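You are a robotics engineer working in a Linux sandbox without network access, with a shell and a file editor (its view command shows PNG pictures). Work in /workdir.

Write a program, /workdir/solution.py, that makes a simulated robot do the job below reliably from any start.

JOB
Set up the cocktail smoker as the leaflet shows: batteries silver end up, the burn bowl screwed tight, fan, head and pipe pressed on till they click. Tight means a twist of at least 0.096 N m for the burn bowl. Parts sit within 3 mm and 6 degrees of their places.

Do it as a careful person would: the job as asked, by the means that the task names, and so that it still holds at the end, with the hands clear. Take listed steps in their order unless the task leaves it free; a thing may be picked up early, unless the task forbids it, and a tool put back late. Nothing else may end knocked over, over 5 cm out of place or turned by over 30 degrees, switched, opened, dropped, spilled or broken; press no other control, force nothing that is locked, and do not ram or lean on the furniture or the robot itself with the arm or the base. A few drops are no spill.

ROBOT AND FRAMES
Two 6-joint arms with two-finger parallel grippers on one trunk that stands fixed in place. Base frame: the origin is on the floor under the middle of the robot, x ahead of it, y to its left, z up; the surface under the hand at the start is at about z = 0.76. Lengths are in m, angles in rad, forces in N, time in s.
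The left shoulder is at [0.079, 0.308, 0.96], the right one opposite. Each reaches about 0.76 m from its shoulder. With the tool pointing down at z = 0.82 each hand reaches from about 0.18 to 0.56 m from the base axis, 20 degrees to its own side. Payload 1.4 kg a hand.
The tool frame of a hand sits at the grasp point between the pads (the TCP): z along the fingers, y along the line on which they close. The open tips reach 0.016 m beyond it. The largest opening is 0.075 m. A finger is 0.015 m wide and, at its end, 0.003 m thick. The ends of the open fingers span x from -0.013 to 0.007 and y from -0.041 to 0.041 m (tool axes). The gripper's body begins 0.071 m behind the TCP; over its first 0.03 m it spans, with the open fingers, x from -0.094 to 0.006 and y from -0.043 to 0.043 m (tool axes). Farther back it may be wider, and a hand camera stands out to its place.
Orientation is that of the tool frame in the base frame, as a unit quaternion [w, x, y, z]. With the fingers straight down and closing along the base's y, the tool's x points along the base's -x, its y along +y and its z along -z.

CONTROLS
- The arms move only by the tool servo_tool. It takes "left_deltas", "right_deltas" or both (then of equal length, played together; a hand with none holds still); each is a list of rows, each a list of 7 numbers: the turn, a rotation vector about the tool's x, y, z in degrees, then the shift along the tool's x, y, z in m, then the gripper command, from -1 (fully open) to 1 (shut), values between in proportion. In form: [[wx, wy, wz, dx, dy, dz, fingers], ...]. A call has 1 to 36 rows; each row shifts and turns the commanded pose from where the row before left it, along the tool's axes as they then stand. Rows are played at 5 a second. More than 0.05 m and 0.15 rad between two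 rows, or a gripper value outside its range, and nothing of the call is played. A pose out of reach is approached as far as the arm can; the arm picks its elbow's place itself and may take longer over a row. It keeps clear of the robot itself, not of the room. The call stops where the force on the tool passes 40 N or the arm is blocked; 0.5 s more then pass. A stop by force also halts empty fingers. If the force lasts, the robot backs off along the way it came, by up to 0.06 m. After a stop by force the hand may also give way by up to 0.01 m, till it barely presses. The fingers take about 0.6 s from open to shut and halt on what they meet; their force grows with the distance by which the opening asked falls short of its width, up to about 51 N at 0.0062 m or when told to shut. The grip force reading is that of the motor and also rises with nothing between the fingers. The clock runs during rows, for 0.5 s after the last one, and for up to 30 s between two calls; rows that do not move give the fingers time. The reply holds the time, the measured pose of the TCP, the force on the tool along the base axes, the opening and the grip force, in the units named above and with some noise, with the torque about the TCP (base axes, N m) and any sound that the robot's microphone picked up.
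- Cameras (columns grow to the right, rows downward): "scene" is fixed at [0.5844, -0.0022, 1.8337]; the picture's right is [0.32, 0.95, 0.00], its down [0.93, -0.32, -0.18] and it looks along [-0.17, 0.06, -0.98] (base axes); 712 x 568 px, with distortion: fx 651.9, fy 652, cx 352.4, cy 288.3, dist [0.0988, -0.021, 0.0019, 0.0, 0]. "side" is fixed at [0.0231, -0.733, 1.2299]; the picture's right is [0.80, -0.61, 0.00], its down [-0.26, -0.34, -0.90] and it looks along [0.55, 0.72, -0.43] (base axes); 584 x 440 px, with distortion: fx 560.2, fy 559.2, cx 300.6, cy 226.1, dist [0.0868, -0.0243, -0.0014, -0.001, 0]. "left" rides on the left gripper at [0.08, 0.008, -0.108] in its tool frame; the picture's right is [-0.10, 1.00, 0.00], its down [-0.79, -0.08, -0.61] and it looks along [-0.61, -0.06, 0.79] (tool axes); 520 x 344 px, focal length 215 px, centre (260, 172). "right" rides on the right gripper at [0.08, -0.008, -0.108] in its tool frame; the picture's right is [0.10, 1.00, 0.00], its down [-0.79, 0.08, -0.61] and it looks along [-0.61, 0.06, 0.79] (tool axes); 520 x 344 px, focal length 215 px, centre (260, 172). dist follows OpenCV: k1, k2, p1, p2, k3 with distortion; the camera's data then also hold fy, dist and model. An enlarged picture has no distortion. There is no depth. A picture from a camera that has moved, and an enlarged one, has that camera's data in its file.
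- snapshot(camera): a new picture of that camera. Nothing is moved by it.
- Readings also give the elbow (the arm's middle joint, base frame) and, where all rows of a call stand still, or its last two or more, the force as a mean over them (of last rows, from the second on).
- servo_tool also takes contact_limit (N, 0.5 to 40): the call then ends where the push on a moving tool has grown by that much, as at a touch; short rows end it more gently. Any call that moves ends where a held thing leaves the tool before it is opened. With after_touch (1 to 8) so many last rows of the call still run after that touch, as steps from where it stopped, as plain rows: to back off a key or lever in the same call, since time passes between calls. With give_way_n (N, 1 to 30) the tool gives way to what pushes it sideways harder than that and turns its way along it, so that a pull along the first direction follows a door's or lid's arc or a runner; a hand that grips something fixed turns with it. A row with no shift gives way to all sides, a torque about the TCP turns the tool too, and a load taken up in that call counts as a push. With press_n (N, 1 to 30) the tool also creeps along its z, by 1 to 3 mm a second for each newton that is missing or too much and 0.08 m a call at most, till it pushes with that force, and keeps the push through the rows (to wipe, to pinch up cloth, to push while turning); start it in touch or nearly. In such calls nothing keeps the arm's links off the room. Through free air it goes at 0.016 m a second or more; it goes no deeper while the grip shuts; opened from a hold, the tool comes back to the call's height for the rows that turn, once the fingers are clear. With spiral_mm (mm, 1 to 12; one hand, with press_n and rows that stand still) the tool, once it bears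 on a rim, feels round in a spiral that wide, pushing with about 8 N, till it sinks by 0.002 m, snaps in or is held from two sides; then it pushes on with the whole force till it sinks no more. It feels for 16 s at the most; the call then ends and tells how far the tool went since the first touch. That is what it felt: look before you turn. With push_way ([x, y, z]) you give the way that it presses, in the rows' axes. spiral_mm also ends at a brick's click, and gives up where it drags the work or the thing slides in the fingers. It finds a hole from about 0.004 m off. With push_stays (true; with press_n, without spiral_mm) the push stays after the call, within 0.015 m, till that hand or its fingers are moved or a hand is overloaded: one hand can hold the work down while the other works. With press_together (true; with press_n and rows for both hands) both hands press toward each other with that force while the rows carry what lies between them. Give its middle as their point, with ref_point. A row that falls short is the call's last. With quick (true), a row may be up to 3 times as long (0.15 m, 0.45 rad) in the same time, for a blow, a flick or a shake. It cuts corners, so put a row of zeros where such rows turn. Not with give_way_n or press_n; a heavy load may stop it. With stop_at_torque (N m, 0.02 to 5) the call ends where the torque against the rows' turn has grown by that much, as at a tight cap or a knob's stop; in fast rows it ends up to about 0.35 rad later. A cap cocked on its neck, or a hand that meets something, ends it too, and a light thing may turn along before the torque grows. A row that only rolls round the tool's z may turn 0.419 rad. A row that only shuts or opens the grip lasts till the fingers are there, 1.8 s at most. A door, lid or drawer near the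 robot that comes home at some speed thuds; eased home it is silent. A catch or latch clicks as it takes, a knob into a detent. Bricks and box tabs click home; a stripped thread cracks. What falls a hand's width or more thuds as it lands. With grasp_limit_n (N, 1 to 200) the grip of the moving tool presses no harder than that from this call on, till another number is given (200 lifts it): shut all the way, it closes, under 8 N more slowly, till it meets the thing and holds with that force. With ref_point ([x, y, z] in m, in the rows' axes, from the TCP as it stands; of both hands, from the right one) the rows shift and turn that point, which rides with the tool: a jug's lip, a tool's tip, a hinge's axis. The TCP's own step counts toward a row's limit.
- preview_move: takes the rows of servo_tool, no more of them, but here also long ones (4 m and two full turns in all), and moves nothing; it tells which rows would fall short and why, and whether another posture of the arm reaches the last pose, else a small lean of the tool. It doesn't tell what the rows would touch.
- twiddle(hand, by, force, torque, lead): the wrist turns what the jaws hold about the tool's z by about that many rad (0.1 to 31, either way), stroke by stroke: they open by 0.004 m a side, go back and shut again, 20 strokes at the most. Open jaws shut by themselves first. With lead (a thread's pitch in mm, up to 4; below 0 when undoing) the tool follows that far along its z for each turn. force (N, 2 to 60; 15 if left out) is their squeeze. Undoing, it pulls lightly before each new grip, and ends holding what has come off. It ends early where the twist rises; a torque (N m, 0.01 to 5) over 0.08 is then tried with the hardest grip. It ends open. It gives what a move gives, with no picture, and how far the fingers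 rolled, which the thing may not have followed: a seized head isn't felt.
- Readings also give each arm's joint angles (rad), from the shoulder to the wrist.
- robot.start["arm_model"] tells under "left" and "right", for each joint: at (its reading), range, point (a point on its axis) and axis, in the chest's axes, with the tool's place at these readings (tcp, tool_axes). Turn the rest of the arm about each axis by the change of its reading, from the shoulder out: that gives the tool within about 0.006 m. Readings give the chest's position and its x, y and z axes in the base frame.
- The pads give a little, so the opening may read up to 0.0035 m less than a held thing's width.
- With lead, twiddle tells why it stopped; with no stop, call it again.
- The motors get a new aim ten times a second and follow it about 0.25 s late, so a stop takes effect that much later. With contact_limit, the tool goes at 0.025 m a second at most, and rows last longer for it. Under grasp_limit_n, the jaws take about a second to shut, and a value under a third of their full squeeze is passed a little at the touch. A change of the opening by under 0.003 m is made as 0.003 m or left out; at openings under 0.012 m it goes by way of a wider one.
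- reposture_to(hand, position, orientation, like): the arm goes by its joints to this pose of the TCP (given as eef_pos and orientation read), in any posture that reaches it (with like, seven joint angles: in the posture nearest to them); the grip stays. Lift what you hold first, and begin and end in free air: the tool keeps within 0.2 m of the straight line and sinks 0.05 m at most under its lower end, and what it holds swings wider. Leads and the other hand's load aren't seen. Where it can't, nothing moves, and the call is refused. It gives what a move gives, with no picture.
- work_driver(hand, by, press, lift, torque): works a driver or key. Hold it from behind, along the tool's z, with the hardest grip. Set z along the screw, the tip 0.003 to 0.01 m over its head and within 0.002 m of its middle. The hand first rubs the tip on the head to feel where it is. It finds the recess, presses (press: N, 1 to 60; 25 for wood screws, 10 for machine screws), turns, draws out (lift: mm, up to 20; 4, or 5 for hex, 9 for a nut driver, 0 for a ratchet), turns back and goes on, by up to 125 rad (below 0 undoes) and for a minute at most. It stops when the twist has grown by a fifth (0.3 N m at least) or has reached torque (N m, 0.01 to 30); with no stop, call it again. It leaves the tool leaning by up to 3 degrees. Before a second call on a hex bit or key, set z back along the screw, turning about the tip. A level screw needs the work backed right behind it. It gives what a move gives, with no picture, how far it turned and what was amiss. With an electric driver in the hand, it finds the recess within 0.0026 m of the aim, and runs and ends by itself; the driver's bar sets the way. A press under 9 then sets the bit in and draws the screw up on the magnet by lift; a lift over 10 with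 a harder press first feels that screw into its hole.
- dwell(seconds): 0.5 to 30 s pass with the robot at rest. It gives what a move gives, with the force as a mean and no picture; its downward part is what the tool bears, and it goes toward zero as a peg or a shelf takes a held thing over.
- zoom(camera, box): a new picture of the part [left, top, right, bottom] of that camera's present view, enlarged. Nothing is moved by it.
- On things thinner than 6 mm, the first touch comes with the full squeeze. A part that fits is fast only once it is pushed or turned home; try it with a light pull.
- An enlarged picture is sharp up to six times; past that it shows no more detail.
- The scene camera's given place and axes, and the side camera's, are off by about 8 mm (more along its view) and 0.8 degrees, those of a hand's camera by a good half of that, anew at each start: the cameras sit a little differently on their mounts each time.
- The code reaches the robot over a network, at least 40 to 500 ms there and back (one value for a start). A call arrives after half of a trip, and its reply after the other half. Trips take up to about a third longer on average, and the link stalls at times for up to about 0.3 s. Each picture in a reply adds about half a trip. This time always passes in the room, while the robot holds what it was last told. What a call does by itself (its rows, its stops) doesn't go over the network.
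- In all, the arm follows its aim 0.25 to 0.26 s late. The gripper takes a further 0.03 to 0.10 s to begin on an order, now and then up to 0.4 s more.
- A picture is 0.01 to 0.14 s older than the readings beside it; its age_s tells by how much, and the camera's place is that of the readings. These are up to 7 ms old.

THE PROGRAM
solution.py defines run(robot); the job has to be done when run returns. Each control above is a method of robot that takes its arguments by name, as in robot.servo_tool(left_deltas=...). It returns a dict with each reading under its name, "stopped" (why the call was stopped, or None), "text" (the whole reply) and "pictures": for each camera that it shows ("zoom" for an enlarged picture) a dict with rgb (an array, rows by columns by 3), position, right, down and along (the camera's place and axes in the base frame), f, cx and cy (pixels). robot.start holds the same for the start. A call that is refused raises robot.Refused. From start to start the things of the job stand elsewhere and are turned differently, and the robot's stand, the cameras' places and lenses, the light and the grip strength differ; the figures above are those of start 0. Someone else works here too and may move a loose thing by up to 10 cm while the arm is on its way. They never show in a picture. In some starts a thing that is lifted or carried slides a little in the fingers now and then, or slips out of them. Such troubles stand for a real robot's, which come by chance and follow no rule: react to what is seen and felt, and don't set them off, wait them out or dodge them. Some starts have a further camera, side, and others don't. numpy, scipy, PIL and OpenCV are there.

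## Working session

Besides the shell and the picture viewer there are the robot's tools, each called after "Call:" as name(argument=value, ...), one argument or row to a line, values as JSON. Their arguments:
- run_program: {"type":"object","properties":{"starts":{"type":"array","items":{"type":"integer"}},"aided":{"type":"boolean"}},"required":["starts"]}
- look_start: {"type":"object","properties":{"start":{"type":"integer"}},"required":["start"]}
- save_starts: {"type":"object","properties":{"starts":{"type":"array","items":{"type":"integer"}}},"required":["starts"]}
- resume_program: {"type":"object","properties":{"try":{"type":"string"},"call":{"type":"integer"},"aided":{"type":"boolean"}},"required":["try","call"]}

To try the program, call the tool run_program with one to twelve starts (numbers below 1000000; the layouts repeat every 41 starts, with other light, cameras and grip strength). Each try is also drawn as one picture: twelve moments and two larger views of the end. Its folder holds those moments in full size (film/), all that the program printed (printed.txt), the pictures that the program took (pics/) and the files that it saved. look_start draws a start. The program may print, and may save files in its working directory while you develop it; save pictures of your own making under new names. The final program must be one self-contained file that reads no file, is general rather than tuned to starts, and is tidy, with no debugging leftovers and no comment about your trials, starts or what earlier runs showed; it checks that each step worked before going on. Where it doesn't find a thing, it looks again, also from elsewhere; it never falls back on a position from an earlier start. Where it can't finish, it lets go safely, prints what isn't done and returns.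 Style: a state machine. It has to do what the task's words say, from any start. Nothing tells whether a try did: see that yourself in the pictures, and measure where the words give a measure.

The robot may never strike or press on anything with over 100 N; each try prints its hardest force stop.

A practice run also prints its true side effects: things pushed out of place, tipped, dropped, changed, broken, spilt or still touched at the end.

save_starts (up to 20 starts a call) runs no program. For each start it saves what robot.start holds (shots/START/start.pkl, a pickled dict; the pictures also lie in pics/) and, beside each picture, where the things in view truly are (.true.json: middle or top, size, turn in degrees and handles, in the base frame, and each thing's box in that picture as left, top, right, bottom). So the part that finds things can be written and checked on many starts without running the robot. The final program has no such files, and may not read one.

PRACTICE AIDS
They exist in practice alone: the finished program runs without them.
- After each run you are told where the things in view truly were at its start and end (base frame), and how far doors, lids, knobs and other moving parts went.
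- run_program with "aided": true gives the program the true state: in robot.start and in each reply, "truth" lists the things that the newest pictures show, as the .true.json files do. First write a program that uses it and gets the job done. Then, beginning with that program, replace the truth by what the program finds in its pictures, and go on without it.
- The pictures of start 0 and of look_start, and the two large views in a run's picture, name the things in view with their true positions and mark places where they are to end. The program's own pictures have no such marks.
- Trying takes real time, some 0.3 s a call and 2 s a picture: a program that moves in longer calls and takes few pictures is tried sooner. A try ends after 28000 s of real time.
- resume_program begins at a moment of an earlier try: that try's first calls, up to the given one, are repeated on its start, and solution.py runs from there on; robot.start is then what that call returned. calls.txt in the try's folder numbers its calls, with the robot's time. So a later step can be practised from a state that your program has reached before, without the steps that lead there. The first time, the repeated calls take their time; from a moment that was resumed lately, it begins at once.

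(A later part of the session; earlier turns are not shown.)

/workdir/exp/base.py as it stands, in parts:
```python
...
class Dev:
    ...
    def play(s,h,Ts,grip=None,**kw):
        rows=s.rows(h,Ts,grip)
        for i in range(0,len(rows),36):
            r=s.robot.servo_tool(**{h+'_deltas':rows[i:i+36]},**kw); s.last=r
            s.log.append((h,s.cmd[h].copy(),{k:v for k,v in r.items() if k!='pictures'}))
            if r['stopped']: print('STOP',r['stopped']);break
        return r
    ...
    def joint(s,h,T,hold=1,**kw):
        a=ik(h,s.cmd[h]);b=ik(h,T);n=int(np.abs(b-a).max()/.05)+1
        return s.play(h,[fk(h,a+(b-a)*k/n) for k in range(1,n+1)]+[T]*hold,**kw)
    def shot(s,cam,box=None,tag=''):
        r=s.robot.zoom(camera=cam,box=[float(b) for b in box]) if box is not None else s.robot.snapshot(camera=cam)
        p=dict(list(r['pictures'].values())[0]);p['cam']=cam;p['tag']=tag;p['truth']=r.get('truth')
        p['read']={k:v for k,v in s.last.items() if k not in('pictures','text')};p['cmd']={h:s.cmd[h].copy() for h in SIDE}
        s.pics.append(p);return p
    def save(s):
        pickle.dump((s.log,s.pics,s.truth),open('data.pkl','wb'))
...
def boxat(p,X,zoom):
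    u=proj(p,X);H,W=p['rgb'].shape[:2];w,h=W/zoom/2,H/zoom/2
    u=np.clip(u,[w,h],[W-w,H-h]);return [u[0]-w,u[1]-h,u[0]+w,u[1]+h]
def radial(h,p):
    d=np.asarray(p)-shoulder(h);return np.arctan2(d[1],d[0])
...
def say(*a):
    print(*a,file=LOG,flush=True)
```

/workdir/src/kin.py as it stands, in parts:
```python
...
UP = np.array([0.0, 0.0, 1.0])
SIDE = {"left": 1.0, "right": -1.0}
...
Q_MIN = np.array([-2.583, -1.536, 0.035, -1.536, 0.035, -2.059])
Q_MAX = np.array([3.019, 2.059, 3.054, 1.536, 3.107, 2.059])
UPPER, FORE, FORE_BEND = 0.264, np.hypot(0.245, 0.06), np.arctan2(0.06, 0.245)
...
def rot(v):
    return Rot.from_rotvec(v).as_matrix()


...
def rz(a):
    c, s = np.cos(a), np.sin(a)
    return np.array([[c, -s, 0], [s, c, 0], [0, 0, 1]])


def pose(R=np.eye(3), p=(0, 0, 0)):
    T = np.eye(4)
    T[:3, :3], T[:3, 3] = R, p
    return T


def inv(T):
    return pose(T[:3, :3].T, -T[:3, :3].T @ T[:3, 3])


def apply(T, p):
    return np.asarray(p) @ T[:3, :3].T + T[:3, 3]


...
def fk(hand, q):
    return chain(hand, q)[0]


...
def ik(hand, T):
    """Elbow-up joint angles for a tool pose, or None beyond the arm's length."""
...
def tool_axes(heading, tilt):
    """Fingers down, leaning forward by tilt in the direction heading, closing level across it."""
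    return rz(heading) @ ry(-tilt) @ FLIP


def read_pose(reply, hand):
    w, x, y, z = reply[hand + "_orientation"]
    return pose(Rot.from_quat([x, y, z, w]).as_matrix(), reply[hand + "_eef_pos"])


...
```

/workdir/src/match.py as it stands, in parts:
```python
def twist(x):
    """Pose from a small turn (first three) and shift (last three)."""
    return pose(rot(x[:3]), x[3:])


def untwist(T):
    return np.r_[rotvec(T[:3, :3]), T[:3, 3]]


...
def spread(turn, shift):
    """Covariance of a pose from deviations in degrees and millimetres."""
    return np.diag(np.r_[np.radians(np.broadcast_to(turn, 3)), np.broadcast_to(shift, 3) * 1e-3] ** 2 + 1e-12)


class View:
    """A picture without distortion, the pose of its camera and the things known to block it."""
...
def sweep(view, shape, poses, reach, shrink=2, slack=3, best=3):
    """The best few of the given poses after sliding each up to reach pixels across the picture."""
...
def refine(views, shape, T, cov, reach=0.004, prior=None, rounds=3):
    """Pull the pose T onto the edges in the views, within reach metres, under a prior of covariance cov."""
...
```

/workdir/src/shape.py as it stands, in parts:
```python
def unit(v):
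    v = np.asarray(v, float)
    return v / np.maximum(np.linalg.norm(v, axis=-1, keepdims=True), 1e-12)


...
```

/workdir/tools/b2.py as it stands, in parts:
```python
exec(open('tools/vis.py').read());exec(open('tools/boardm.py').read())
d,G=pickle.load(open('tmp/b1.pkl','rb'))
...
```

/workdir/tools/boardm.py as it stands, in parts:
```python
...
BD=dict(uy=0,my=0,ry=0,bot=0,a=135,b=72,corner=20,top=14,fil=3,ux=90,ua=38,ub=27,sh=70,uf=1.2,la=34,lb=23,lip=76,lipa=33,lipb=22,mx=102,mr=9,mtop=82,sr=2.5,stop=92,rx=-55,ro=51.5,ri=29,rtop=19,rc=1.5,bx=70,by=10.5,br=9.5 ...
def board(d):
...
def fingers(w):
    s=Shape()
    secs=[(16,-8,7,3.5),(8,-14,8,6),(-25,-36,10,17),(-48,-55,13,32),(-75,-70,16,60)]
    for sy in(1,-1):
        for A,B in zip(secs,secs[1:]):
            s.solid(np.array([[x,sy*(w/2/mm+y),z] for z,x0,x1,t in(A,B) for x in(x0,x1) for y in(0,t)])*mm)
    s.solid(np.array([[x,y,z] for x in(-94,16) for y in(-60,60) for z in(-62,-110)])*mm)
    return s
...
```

```bash
cd /workdir; python3 - <<'E'
s=open('tools/boardm.py').read()
import re
s=re.sub(r"BD=dict\(.*\)\n","BD=dict(uy=0,my=0,ry=0,bot=0,a=135,b=72,corner=17.6,top=18,fil=1.8,ux=81.8,ua=38.1,ub=27.2,sh=74.5,uf=1.2,lip=78.4,lipa=32.9,lipb=21.4,mx=93.6,mr=9.28,mtop=80.4,sr=2.5,stop=91.5,rx=-63.2,ro=51.5,ri=25.8,rtop=24.2,rc=3,bx=62,by=10.5,br=9.5,btop=76)\n",s,1)
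open('tools/boardm.py','w').write(s)
E
cat > exp/head.py <<'E'
import cv2
from collections import namedtuple
from scipy import ndimage
from scipy.spatial import ConvexHull
from scipy.optimize import least_squares
E
cat > exp/cal.py <<'E'
def coarse(v,s,B,reach=70):
    ax=unit(B[:3,3]-v.eye)
    c=sweep(v,s,[pose(rot(ax*a),B[:3,3]-rot(ax*a)@B[:3,3])@B for a in np.radians([-9,-6,-3,0,3,6,9])],reach)
    return max([refine([v],s,T,spread(4,10),.008,rounds=4) for _,T in c],key=lambda f:f.support)
class Cal:
    def __init__(s,D,h,B):
        s.D,s.h,s.B0=D,h,B;s.z=np.zeros(15);s.obs=[]
        p=D.robot.start['pictures'][h];s.M=inv(read_pose(D.robot.start,h))@View(p).camera
    @property
    def B(s): return s.B0@pose(rz(s.z[0]),[s.z[1],s.z[2],0])
    def tool(s): return fk(s.h,ik(s.h,read_pose(s.D.last,s.h))+s.z[9:])
    def cam(s): return s.tool()@twist(s.z[3:9])@s.M
    def cmd(s,T):
        q=ik(s.h,T)
        if q is None: return None
        q=q-s.z[9:]
        if (q>Q_MAX-.03).any() or (q<Q_MIN+.03).any() or q[2]<FORE_BEND+.25: return None
        return fk(s.h,q)
    def view(s,box=None,tag=''):
        p=s.D.shot(s.h,box,tag);p['camera']=s.cam();p['tool']=s.tool();p['q']=ik(s.h,read_pose(s.D.last,s.h))
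        v=View(p,p['camera']);v.blockers=[(fingers(s.D.last[s.h+'_grip_width']),p['tool']@twist(s.z[3:9]*0))];return v
    def at(s,X,zoom,tag=''):
        c=apply(inv(s.cam()),X);u=np.array([260,172])+215.4*c[:2]/c[2];w=np.array([260,172])/zoom
        u=np.clip(u,w,[520,344]-w);return s.view([*(u-w),*(u+w)],tag)
    def observe(s,sh):
        B=s.B;v=s.view(None,'calw');f=coarse(v,sh,B,50) if len(s.obs)<2 else refine([v],sh,B,spread(2,6),.008,rounds=4)
        vs=[v,s.at(apply(f.pose,[.08,0,.05]),2.6,'calz'),s.at(apply(f.pose,[-.065,0,.02]),2.6,'calz')]
        f=refine(vs,sh,f.pose,spread(4,10),.004)
        say('cal',s.h,round(f.support,2),f.count,np.round(np.degrees(untwist(inv(B)@f.pose)[:3]),1),np.round(untwist(inv(B)@f.pose)[3:]*1e3,1))
        for p in s.D.pics[-3:]: p['fit']=f.pose
        if f.support>.6:
            s.obs.append((ik(s.h,read_pose(s.D.last,s.h)),inv(f.pose)@v.camera));s.solve()
    def solve(s):
        def res(z):
            out=[];Bt=s.B0@pose(rz(z[0]),[z[1],z[2],0])
            for q,CB in s.obs:
                x=untwist(inv(fk(s.h,q+z[9:])@twist(z[3:9]))@Bt@CB@inv(s.M));out+=list(np.degrees(x[:3])/.2)+list(x[3:]*1e3/.7)
            return np.r_[out,z[0]/.005,z[1:3]/.0005,z[3:6]/.008,z[6:9]/.004,z[9:15]/.1]
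        s.z=least_squares(res,s.z).x
    def run(s,sh):
        h=s.h;tgt=apply(s.B,[.03*-SIDE[h],0,.03])
        for tilt,dh,back,up in[(10,0,.16,.17),(25,30,.12,.15),(20,-40,.12,.16),(30,0,.08,.14),(0,0,.22,.14)]:
            a=radial(h,tgt);p=tgt+[0,0,up]-back*np.array([np.cos(a+np.radians(dh)*.6),np.sin(a+np.radians(dh)*.6),0])
            T=s.cmd(pose(tool_axes(a+np.radians(dh),np.radians(tilt)),p))
            if T is None: say('skip');continue
            s.D.joint(h,T,hold=2);s.observe(sh)
        say('z',h,np.round(np.degrees(s.z[3:6]),1),np.round(s.z[6:9]*1e3,1),np.round(np.degrees(s.z[9:]),1))
def park(D,h):
    p=[.18,.45*SIDE[h],1.0];D.joint(h,pose(tool_axes(radial(h,p),0),p))
def thing(tr,name,i=0):
    t=[t for t in tr if t['name']==name][i];return pose(rz(np.radians(t['yaw'])),[*t['centre'][:2],t['foot_top_z'][0]])
E
cat > exp/e3.py <<'E'
def run(robot):
    D=Dev(robot);B=thing(D.truth,'smoker board');sh=board(BD)
    park(D,'left');park(D,'right')
    sc=D.shot('scene');tr=sc['truth'] or D.truth
    names=set(t['name'] for t in tr);tr=tr+[t for t in D.truth if t['name'] not in names];D.truth=tr
    for t in tr:
        if t['name'] in('battery','oak pellet','fan wheel','smoker head','burn bowl','smoke pipe','rocks glass','ice ball','smoke dome'):
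            D.shot('scene',boxat(sc,t['centre'],6 if t['size'][0]<.1 else 4.5),t['name'])
    D.shot('scene',boxat(sc,apply(B,[.08,0,.07]),6),'unit')
    for h,parts in(('right',[('battery',.04,5),('oak pellet',.015,6),('fan wheel',.007,5),('smoker head',.025,2.7),('burn bowl',.013,6),('smoke pipe',.04,1.8),('unit',0,3.5)]),('left',[('rocks glass',.032,2.7),('ice ball',.02,3.5),('smoke dome',.07,1.4),('knob',0,6)])):
        C=Cal(D,h,B);C.run(sh)
        for g in(-1,-.3,.4,1):
            D.play(h,[D.cmd[h]]*4,grip=g)
            C.view(None,'fing');C.at(apply(C.tool(),[0,0,-.005]),2.6 if g<0 else 4,'fing')
        D.play(h,[D.cmd[h]]*4,grip=-1)
        for name,z,zoom in parts:
            X=apply(C.B,[.082,0,.08]) if name=='unit' else apply(thing(tr,'smoke dome'),[0,0,.12]) if name=='knob' else apply(thing(tr,name),[0,0,z])
            a=radial(h,X);top={'smoke dome':.09,'smoke pipe':.07}.get(name,.055)
            for tilt,dh in[(5,0),(30,25),(30,-25),(45,0),(55,10)]:
                R=tool_axes(a+np.radians(dh),np.radians(tilt));T=pose(R,X+top*UP*1.0-.025*R[:,2]-(.03*np.array([np.cos(a),np.sin(a),0]) if tilt>40 else 0))
                T=C.cmd(T)
                if T is None: continue
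                hi=D.cmd[h].copy()
                if np.linalg.norm(T[:2,3]-hi[:2,3])>.08:
                    lift=pose(tool_axes(radial(h,hi[:3,3]),.6),[*(hi[:2,3]-.07*np.array([np.cos(radial(h,hi[:3,3])),np.sin(radial(h,hi[:3,3]))])),.96])
                    if ik(h,lift) is not None: D.joint(h,lift,hold=0)
                    lift=pose(tool_axes(a,.6),[*(T[:2,3]-.07*np.array([np.cos(a),np.sin(a)])),.96])
                    if ik(h,lift) is not None: D.joint(h,lift,hold=0)
                D.joint(h,T,hold=2);C.at(X,zoom,name)
        hi=D.cmd[h];D.joint(h,pose(tool_axes(radial(h,hi[:3,3]),.6),[.42,.3*SIDE[h],1.0]),hold=0)
        if h=='right':
            D.joint(h,pose(tool_axes(0,.5),[.40,-.25,1.05]),hold=0)
            for roll in(0,np.pi/2):
                T=pose(tool_axes(.3,np.pi/2)@rz(roll),[.47,-.2,1.16]);D.joint(h,T,hold=3,grip=.0);r=read_pose(D.last,h)
                D.shot('scene',boxat(sc,apply(r,[0,0,-.05]),2.2),'profile')
                if 'side' in robot.start['pictures']: D.shot('side',None,'profile')
            D.joint(h,pose(tool_axes(0,.5),[.38,-.3,1.05]),hold=0,grip=-1)
        park(D,h)
    D.save()
E
cat > tools/mk.sh <<'E'
#!/bin/bash
cd /workdir; cat exp/head.py src/kin.py src/shape.py src/match.py tools/boardm.py exp/base.py exp/cal.py "$@" > solution.py
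E
chmod +x tools/mk.sh; tools/mk.sh exp/e3.py
```

```text
<stdin>:3: DeprecationWarning: 'count' is passed as positional argument
```

Call:
run_program(
  starts=[0,2,5,9],
  aided=true,
)

```text
start 0: the program ran to its end; ended at 379 s after 204 calls; force stops 0; side effects: none; picture: runs/006_start0/film.png
truly, at the start (base frame, m): battery middle [0.517, -0.176, 0.799], turned -90.0 degrees; battery middle [0.516, -0.228, 0.799], turned -90.0 degrees; oak pellet middle [0.516, -0.28, 0.789], turned -90.0 degrees; rocks glass middle [0.466, 0.255, 0.792], turned -93.0 degrees; ice ball middle [0.486, 0.369, 0.783], turned -103.0 degrees; smoke dome middle [0.651, 0.307, 0.825], turned -105.0 degrees; fan wheel middle [0.439, -0.176, 0.767], turned -88.0 degrees; smoker head middle [0.402, -0.26, 0.782], turned -96.0 degrees; burn bowl middle [0.377, -0.368, 0.773], turned -105.0 degrees; smoke pipe middle [0.623, -0.338, 0.815], turned 72.0 degrees; parts holder middle [0.516, -0.228, 0.774], turned -90.0 degrees; ice mould middle [0.486, 0.369, 0.765], turned -103.0 degrees; smoker board middle [0.546, 0.009, 0.806], turned -94.0 degrees; parts holder middle [0.623, -0.339, 0.791], turned -108.0 degrees
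truly, at the end (base frame, m): battery middle [0.517, -0.176, 0.799], turned -90.0 degrees; battery middle [0.516, -0.228, 0.799], turned -90.0 degrees; oak pellet middle [0.516, -0.28, 0.789], turned -90.0 degrees; rocks glass middle [0.466, 0.255, 0.792], turned -93.0 degrees; ice ball middle [0.486, 0.369, 0.783], turned -103.0 degrees; smoke dome middle [0.651, 0.307, 0.825], turned -105.0 degrees; fan wheel middle [0.439, -0.176, 0.767], turned -88.0 degrees; smoker head middle [0.402, -0.26, 0.782], turned -96.0 degrees; burn bowl middle [0.377, -0.368, 0.773], turned -105.0 degrees; smoke pipe middle [0.623, -0.338, 0.815], turned 72.0 degrees; saucer middle [0.171, -0.816, 0.93], turned 176.0 degrees; ice mould middle [0.486, 0.369, 0.765], turned -103.0 degrees; top left island unit drawer middle [-0.063, -0.727, 0.783], slid to 0.0 (shut 0.0, open 0.475)
truly, parts that move: top left island unit drawer slides from 0 (shut) to 475 (open) mm: 0 at the start, 0 to 0 on the way, 0 at the end

start 2: the program ran to its end; ended at 378 s after 208 calls; force stops 0; side effects: none; picture: runs/006_start2/film.png
truly, at the start (base frame, m): battery middle [0.518, -0.104, 0.799], turned -74.0 degrees; battery middle [0.532, -0.154, 0.799], turned -74.0 degrees; oak pellet middle [0.546, -0.204, 0.789], turned -74.0 degrees; rocks glass middle [0.337, 0.311, 0.792], turned -90.0 degrees; ice ball middle [0.464, 0.449, 0.783], turned -121.0 degrees; smoke dome middle [0.519, 0.323, 0.825], turned -80.0 degrees; fan wheel middle [0.385, -0.079, 0.767], turned -57.0 degrees; smoker head middle [0.421, -0.212, 0.782], turned -61.0 degrees; burn bowl middle [0.484, -0.287, 0.773], turned -99.0 degrees; smoke pipe middle [0.637, -0.21, 0.815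], turned 88.0 degrees; saucer middle [0.276, -0.767, 0.93], turned -175.0 degrees; smoker board middle [0.519, 0.107, 0.806], turned -85.0 degrees; top left island unit drawer middle [0.031, -0.714, 0.783], slid to 0.0 (shut 0.0, open 0.475); hibiscus bottle middle [0.577, -0.619, 0.793], turned 8.0 degrees; parts holder middle [0.532, -0.154, 0.774], turned -74.0 degrees; leaflet middle [0.692, 0.114, 0.905], turned -84.0 degrees
truly, at the end (base frame, m): battery middle [0.518, -0.104, 0.799], turned -74.0 degrees; battery middle [0.532, -0.154, 0.799], turned -74.0 degrees; oak pellet middle [0.546, -0.204, 0.789], turned -74.0 degrees; rocks glass middle [0.337, 0.311, 0.792], turned -90.0 degrees; ice ball middle [0.464, 0.449, 0.783], turned -121.0 degrees; smoke dome middle [0.524, 0.319, 0.825], turned -81.0 degrees; fan wheel middle [0.385, -0.079, 0.767], turned -57.0 degrees; smoker head middle [0.421, -0.212, 0.782], turned -61.0 degrees; burn bowl middle [0.484, -0.287, 0.773], turned -99.0 degrees; smoke pipe middle [0.637, -0.21, 0.815], turned 88.0 degrees; ice mould middle [0.464, 0.449, 0.765], turned -121.0 degrees; saucer middle [0.276, -0.767, 0.93], turned -175.0 degrees; shot glass middle [0.093, -0.792, 0.95], turned -175.0 degrees; top left island unit drawer middle [0.031, -0.714, 0.783], slid to 0.0 (shut 0.0, open 0.475)
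truly, parts that move: top left island unit drawer slides from 0 (shut) to 475 (open) mm: 0 at the start, 0 to 0 on the way, 0 at the end

start 5: the program ran to its end; ended at 383 s after 208 calls; force stops 0; side effects: none; picture: runs/006_start5/film.png
truly, at the start (base frame, m): battery middle [0.524, -0.221, 0.799], turned -99.0 degrees; battery middle [0.516, -0.272, 0.799], turned -99.0 degrees; oak pellet middle [0.507, -0.324, 0.789], turned -99.0 degrees; rocks glass middle [0.401, 0.184, 0.792], turned -62.0 degrees; ice ball middle [0.441, 0.339, 0.783], turned -70.0 degrees; smoke dome middle [0.562, 0.293, 0.825], turned -92.0 degrees; fan wheel middle [0.455, -0.2, 0.767], turned -95.0 degrees; smoker head middle [0.374, -0.285, 0.782], turned -107.0 degrees; burn bowl middle [0.39, -0.384, 0.773], turned -73.0 degrees; smoke pipe middle [0.683, -0.343, 0.815], turned 53.0 degrees; parts holder middle [0.516, -0.272, 0.774], turned -99.0 degrees; smoker board middle [0.519, 0.004, 0.806], turned -96.0 degrees; ice mould middle [0.441, 0.339, 0.765], turned -70.0 degrees; leaflet middle [0.686, -0.021, 0.905], turned -98.0 degrees; parts holder middle [0.683, -0.344, 0.791], turned -127.0 degrees
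truly, at the end (base frame, m): battery middle [0.524, -0.221, 0.799], turned -99.0 degrees; battery middle [0.516, -0.272, 0.799], turned -99.0 degrees; oak pellet middle [0.507, -0.324, 0.789], turned -99.0 degrees; rocks glass middle [0.401, 0.184, 0.792], turned -62.0 degrees; ice ball middle [0.441, 0.339, 0.783], turned -70.0 degrees; smoke dome middle [0.562, 0.293, 0.825], turned -92.0 degrees; fan wheel middle [0.455, -0.2, 0.767], turned -95.0 degrees; smoker head middle [0.374, -0.285, 0.782], turned -107.0 degrees; burn bowl middle [0.39, -0.384, 0.773], turned -73.0 degrees; smoke pipe middle [0.683, -0.343, 0.815], turned 53.0 degrees; ice mould middle [0.441, 0.339, 0.765], turned -70.0 degrees; saucer middle [0.123, -0.812, 0.93], turned 174.0 degrees; hibiscus bottle middle [0.445, -0.721, 0.793], turned -3.0 degrees; parts holder middle [0.516, -0.272, 0.774], turned -99.0 degrees

start 9: the program ran to its end; ended at 426 s after 202 calls; force stops 0; side effects: none; picture: runs/006_start9/film.png
truly, at the start (base frame, m): battery middle [0.57, -0.206, 0.799], turned -110.0 degrees; battery middle [0.553, -0.255, 0.799], turned -110.0 degrees; oak pellet middle [0.535, -0.304, 0.789], turned -110.0 degrees; rocks glass middle [0.469, 0.262, 0.792], turned -103.0 degrees; ice ball middle [0.472, 0.405, 0.783], turned -60.0 degrees; smoke dome middle [0.624, 0.361, 0.825], turned -103.0 degrees; fan wheel middle [0.493, -0.117, 0.767], turned -100.0 degrees; smoker head middle [0.43, -0.214, 0.782], turned -114.0 degrees; burn bowl middle [0.45, -0.308, 0.773], turned -104.0 degrees; smoke pipe middle [0.698, -0.267, 0.815], turned 102.0 degrees; parts holder middle [0.553, -0.255, 0.774], turned -110.0 degrees; smoker board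 middle [0.536, 0.07, 0.806], turned -89.0 degrees; parts holder middle [0.698, -0.267, 0.791], turned -78.0 degrees
truly, at the end (base frame, m): battery middle [0.57, -0.206, 0.799], turned -110.0 degrees; battery middle [0.553, -0.255, 0.799], turned -110.0 degrees; oak pellet middle [0.535, -0.304, 0.789], turned -110.0 degrees; rocks glass middle [0.469, 0.262, 0.792], turned -103.0 degrees; ice ball middle [0.472, 0.405, 0.783], turned -60.0 degrees; smoke dome middle [0.624, 0.361, 0.825], turned -103.0 degrees; fan wheel middle [0.493, -0.117, 0.767], turned -100.0 degrees; smoker head middle [0.43, -0.214, 0.782], turned -114.0 degrees; burn bowl middle [0.405, -0.274, 0.773], turned -104.0 degrees; smoke pipe middle [0.698, -0.267, 0.815], turned 102.0 degrees; saucer middle [0.235, -0.785, 0.93], turned -179.0 degrees; ice mould middle [0.472, 0.405, 0.765], turned -60.0 degrees; shot glass middle [0.05, -0.798, 0.95], turned -179.0 degrees; top left island unit drawer middle [-0.006, -0.716, 0.783], slid to 0.0 (shut 0.0, open 0.475)
truly, parts that move: top left island unit drawer slides from 0 (shut) to 475 (open) mm: 0 at the start, 0 to 0 on the way, 0 at the end
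```

```bash
cd /workdir && ls -la . src tools exp runs && wc -l src/* tools/* exp/*
```

```text
.:
total 76
drwxr-xr-x 10 agent agent  4096 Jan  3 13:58 .
drwxr-xr-x 22 root  root   4096 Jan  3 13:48 ..
drwxr-xr-x  2 agent agent  4096 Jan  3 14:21 exp
drwxr-xr-x  2 agent agent  4096 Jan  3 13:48 pics
drwxr-xr-x 12 agent agent  4096 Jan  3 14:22 runs
drwxr-xr-x 14 agent agent  4096 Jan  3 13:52 shots
-rw-r--r--  1 agent agent 29086 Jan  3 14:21 solution.py
drwxr-xr-x  2 agent agent  4096 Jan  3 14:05 src
drwxr-xr-x  3 agent agent  4096 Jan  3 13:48 start0
drwxr-xr-x  2 agent agent  4096 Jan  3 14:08 tmp
drwxr-xr-x  2 agent agent  4096 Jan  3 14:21 tools

exp:
total 32
drwxr-xr-x  2 agent agent 4096 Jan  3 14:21 .
drwxr-xr-x 10 agent agent 4096 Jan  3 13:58 ..
-rw-r--r--  1 agent agent 2450 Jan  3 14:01 base.py
-rw-r--r--  1 agent agent 3093 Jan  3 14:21 cal.py
-rw-r--r--  1 agent agent 1387 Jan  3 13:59 e1.py
-rw-r--r--  1 agent agent 1544 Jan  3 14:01 e2.py
-rw-r--r--  1 agent agent 2776 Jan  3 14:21 e3.py
-rw-r--r--  1 agent agent  150 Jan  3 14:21 head.py

runs:
total 48
drwxr-xr-x 12 agent agent 4096 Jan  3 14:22 .
drwxr-xr-x 10 agent agent 4096 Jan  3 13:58 ..
drwxr-xr-x  4 agent agent 4096 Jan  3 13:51 001_start0
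drwxr-xr-x  4 agent agent 4096 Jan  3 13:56 003_start0
drwxr-xr-x  4 agent agent 4096 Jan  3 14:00 004_start0
drwxr-xr-x  4 agent agent 4096 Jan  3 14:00 004_start3
drwxr-xr-x  4 agent agent 4096 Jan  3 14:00 004_start7
drwxr-xr-x  4 agent agent 4096 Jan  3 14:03 005_start0
drwxr-xr-x  4 agent agent 4096 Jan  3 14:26 006_start0
drwxr-xr-x  4 agent agent 4096 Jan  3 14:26 006_start2
drwxr-xr-x  4 agent agent 4096 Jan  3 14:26 006_start5
drwxr-xr-x  4 agent agent 4096 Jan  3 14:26 006_start9

src:
total 32
drwxr-xr-x  2 agent agent 4096 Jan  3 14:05 .
drwxr-xr-x 10 agent agent 4096 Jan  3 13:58 ..
-rw-r--r--  1 agent agent 3296 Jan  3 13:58 kin.py
-rw-r--r--  1 agent agent 8962 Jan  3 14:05 match.py
-rw-r--r--  1 agent agent 6036 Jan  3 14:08 shape.py

tools:
total 56
drwxr-xr-x  2 agent agent 4096 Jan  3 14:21 .
drwxr-xr-x 10 agent agent 4096 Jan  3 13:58 ..
-rw-r--r--  1 agent agent  994 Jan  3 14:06 b1.py
-rw-r--r--  1 agent agent  952 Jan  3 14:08 b2.py
-rw-r--r--  1 agent agent 2323 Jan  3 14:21 boardm.py
-rw-r--r--  1 agent agent  263 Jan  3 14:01 dat.py
-rw-r--r--  1 agent agent 1360 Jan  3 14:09 err1.py
-rw-r--r--  1 agent agent 1715 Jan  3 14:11 err2.py
-rw-r--r--  1 agent agent  986 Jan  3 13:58 kin_test.py
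-rwxr-xr-x  1 agent agent  136 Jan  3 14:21 mk.sh
-rw-r--r--  1 agent agent  762 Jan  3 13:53 mont.py
-rw-r--r--  1 agent agent  842 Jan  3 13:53 stats.py
-rw-r--r--  1 agent agent 4895 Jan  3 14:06 vis.py
  114 src/kin.py
  178 src/match.py
  130 src/shape.py
   16 tools/b1.py
   14 tools/b2.py
   43 tools/boardm.py
    5 tools/dat.py
   25 tools/err1.py
   29 tools/err2.py
   24 tools/kin_test.py
    2 tools/mk.sh
   15 tools/mont.py
   14 tools/stats.py
   80 tools/vis.py
   48 exp/base.py
   51 exp/cal.py
   22 exp/e1.py
   25 exp/e2.py
   39 exp/e3.py
    5 exp/head.py
  879 total
```

```bash
cd /workdir && cat src/kin.py src/shape.py
```

```text
import numpy as np
from scipy.spatial.transform import Rotation as Rot

UP = np.array([0.0, 0.0, 1.0])
SIDE = {"left": 1.0, "right": -1.0}
FLIP = np.diag([-1.0, 1.0, -1.0])
Q_MIN = np.array([-2.583, -1.536, 0.035, -1.536, 0.035, -2.059])
Q_MAX = np.array([3.019, 2.059, 3.054, 1.536, 3.107, 2.059])
UPPER, FORE, FORE_BEND = 0.264, np.hypot(0.245, 0.06), np.arctan2(0.06, 0.245)
WRIST, HAND = 0.074, np.array([0.044, 0.0, 0.1663])


def rot(v):
    return Rot.from_rotvec(v).as_matrix()


def rotvec(R):
    return Rot.from_matrix(R).as_rotvec()


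def rx(a):
    c, s = np.cos(a), np.sin(a)
    return np.array([[1, 0, 0], [0, c, -s], [0, s, c]])


def ry(a):
    c, s = np.cos(a), np.sin(a)
    return np.array([[c, 0, s], [0, 1, 0], [-s, 0, c]])


def rz(a):
    c, s = np.cos(a), np.sin(a)
    return np.array([[c, -s, 0], [s, c, 0], [0, 0, 1]])


def pose(R=np.eye(3), p=(0, 0, 0)):
    T = np.eye(4)
    T[:3, :3], T[:3, 3] = R, p
    return T


def inv(T):
    return pose(T[:3, :3].T, -T[:3, :3].T @ T[:3, 3])


def apply(T, p):
    return np.asarray(p) @ T[:3, :3].T + T[:3, 3]


def wrap(a):
    return (a + np.pi) % (2 * np.pi) - np.pi


def shoulder(hand):
    return np.array([0.06, 0.3 * SIDE[hand], 0.96])


def chain(hand, q):
    """Tool pose, and the point and axis of each joint, at joint angles q."""
    s = SIDE[hand]
    R1 = rz(-s * q[0])
    p2 = shoulder(hand) + R1 @ [0.02, 0, 0]
    R2 = R1 @ ry(q[1])
    p3 = p2 + R2 @ [0, 0, UPPER]
    R3 = R2 @ ry(q[2] - np.pi / 2)
    p4 = p3 + R3 @ [0.245, 0, 0.06]
    R4 = R3 @ ry(q[3] - np.pi / 2)
    p5 = p4 + R4 @ [0, 0, -WRIST]
    R5 = R4 @ rx(s * (q[4] - np.pi / 2))
    R = R5 @ rz(s * q[5]) @ FLIP
    points = np.array([shoulder(hand), p2, p3, p4, p5, p5])
    axes = np.array([-s * UP, R1[:, 1], R1[:, 1], R1[:, 1], s * R4[:, 0], s * R5[:, 2]])
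    return pose(R, p5 + R @ HAND), points, axes


def fk(hand, q):
    return chain(hand, q)[0]


def jacobian(hand, q):
    T, points, axes = chain(hand, q)
    return np.vstack([np.cross(axes, T[:3, 3] - points).T, axes.T])


def ik(hand, T):
    """Elbow-up joint angles for a tool pose, or None beyond the arm's length."""
    s = SIDE[hand]
    w = T[:3, 3] - T[:3, :3] @ HAND - shoulder(hand)
    swing = np.arctan2(w[1], w[0])
    M = rz(-swing) @ T[:3, :3] @ FLIP
    pitch, lean, roll = np.arctan2(M[0, 2], M[2, 2]), -np.arcsin(np.clip(M[1, 2], -1, 1)), np.arctan2(M[1, 0], M[1, 1])
    r = np.hypot(w[0], w[1]) - 0.02 + WRIST * np.sin(pitch)
    z = w[2] + WRIST * np.cos(pitch)
    c = (r * r + z * z - UPPER ** 2 - FORE ** 2) / (2 * UPPER * FORE)
    if abs(c) > 1:
        return None
    bend = np.arccos(c)
    q2 = np.arctan2(r, z) - np.arctan2(FORE * np.sin(bend), UPPER + FORE * np.cos(bend))
    q3 = bend + FORE_BEND
    return np.array([-s * swing, q2, q3, pitch + np.pi - q2 - q3, np.pi / 2 + s * lean, s * roll])


def tool_axes(heading, tilt):
    """Fingers down, leaning forward by tilt in the direction heading, closing level across it."""
    return rz(heading) @ ry(-tilt) @ FLIP


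def read_pose(reply, hand):
    w, x, y, z = reply[hand + "_orientation"]
    return pose(Rot.from_quat([x, y, z, w]).as_matrix(), reply[hand + "_eef_pos"])


def read_joints(reply, hand):
    return np.delete(np.array(reply[hand + "_joint angles"], float), 2)


def unit(v):
    v = np.asarray(v, float)
    return v / np.maximum(np.linalg.norm(v, axis=-1, keepdims=True), 1e-12)


def dots(a, b):
    return (a * b).sum(-1)


def rounded_rect(a, b, corner, count):
    """Points and outward normals round a rectangle of half sides a, b; count per side and corner."""
    points, normals = [], []
    for k, (u, v, n) in enumerate([(a, b, count[1]), (b, a, count[0])] * 2):
        turn = rz(k * np.pi / 2)
        along = ((np.arange(n) + 0.5) / n * 2 - 1) * (v - corner)
        arc = (np.arange(count[2]) + 0.5) / max(count[2], 1) * np.pi / 2
        out = np.vstack([np.tile([1.0, 0, 0], (n, 1)), np.c_[np.cos(arc), np.sin(arc), 0 * arc]])
        at = np.vstack([np.c_[np.full(n, u), along, np.zeros(n)], [u - corner, v - corner, 0] + corner * out[n:]])
        points.append(at @ turn.T)
        normals.append(out @ turn.T)
    return np.vstack(points), np.vstack(normals)


def circle(r, count):
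    a = (np.arange(count) + 0.5) / count * 2 * np.pi
    out = np.c_[np.cos(a), np.sin(a), 0 * a]
    return r * out, out


class Shape:
    """The edges a camera can see of a thing, and convex solids that hide what lies behind them."""

    def __init__(self, **tints):
        """tints: for an edge's tag, the mix of log red, green and blue that is higher inside than outside."""
        self.edges, self.solids, self.tints = [], [], tints

    def crease(self, points, face_a, face_b, mode="any", fillet=0.0, tag=""):
        """Edge between two faces. It counts where "any" face shows, "both" do, or one alone ("outline")."""
        face_a, face_b = (np.broadcast_to(unit(f), points.shape) for f in (face_a, face_b))
        tangent, middle = unit(np.cross(face_a, face_b)), face_a + face_b
        core = points - fillet * middle / (1 + dots(face_a, face_b))[:, None]

        def seen(eye):
            ray = unit(eye - points)
            a, b = dots(face_a, ray), dots(face_b, ray)
            normal = unit(np.cross(tangent, ray))
            outline = a * b < 0
            normal *= np.sign(dots(normal, np.where(outline[:, None], middle, face_a - face_b)))[:, None]
            shows = {"any": np.maximum(a, b) > 0.03, "both": np.minimum(a, b) > 0.05, "outline": outline}[mode]
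            return core + fillet * np.where(outline[:, None], normal, unit(middle)), normal, shows

        self.edges.append((seen, tag))
        return self

    def rim(self, loop, at, slope_a, slope_b, mode="any", fillet=0.0, tag=""):
        """Level edge along a loop; a slope is a face normal's angle above the outward level, in degrees."""
        points, out = loop
        a, b = (np.cos(s) * out + np.sin(s) * UP for s in np.radians([slope_a, slope_b]))
        return self.crease(points + at, a, b, mode, fillet, tag)

    def uprights(self, at, a, b, z0, z1, count, fillet, tag=""):
        for sx, sy in ((1, 1), (1, -1), (-1, 1), (-1, -1)):
            points = np.c_[np.full(count, sx * a), np.full(count, sy * b), np.linspace(z0, z1, count)] + [*at, 0]
            self.crease(points, [sx, 0, 0], [0, sy, 0], "outline", fillet, tag)
        return self

    def lathe(self, at, r, z, slope=0.0, tag=""):
        """Outline of a turned surface with radii r at heights z."""
        r, z, slope = np.broadcast_arrays(r, z, slope)
        r, z, slope, side = np.tile(r, 2), np.tile(z, 2), np.tile(slope, 2), np.repeat([1, -1], len(z))

        def seen(eye):
            e = eye - [*at, 0]
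            c = (r - np.tan(slope) * (e[2] - z)) / max(np.hypot(e[0], e[1]), 1e-9)
            a = np.arctan2(e[1], e[0]) + side * np.arccos(np.clip(c, -1, 1))
            normal = np.c_[np.cos(a) * np.cos(slope), np.sin(a) * np.cos(slope), np.sin(slope)]
            return np.c_[at[0] + r * np.cos(a), at[1] + r * np.sin(a), z], normal, np.abs(c) < 0.97

        self.edges.append((seen, tag))
        return self

    def tube(self, centre, tangent, r, tag=""):
        centre, tangent, side = np.tile(centre, (2, 1)), np.tile(tangent, (2, 1)), np.repeat([1, -1], len(centre))

        def seen(eye):
            ray = eye - centre
            across = ray - tangent * dots(ray, tangent)[:, None]
            c = np.minimum(r / np.linalg.norm(across, axis=1), 1)[:, None]
            normal = unit(across) * c + unit(np.cross(tangent, across)) * side[:, None] * np.sqrt(1 - c * c)
            return centre + r * normal, normal, np.abs(dots(unit(ray), tangent)) < 0.93

        self.edges.append((seen, tag))
        return self

    def ball(self, at, r, count, tag=""):
        def seen(eye):
            w = unit(eye - at)
            u = unit(np.cross(w, [0.3, 0.5, 0.1]))
            c = r / np.linalg.norm(eye - at)
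            normal = circle(1, count)[0] @ [u, np.cross(w, u), w] * np.sqrt(1 - c * c) + c * w
            return at + r * normal, normal, np.ones(count, bool)

        self.edges.append((seen, tag))
        return self

    def solid(self, points):
        self.solids.append(np.unique(np.round(ConvexHull(points).equations, 7), axis=0))
        return self

    def prism(self, points, at, z0, z1):
        return self.solid(np.vstack([points + [*at, z0], points + [*at, z1]]))

    def hides(self, eye, points, margin=-0.0004):
        hidden = np.zeros(len(points), bool)
        for planes in self.solids:
            start = planes[:, :3] @ eye + planes[:, 3] - margin
            rate = (points - eye) @ planes[:, :3].T
            t = -start / np.where(np.abs(rate) < 1e-12, 1e-12, rate)
            enter = np.where(rate < 0, t, 0).max(1)
            hidden |= enter < np.minimum(np.where(rate >= 0, t, 1).min(1), 1)
        return hidden

    def outline(self, eye):
        """Edge points, their normals across the line of sight, whether each shows, and their tags."""
        parts = [seen(eye) for seen, _ in self.edges]
        points, normals, shows = (np.concatenate(x) for x in zip(*parts))
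        shows[shows] = ~self.hides(eye, points[shows])
        return points, normals, shows, np.repeat([tag for _, tag in self.edges], [len(p[0]) for p in parts])
```

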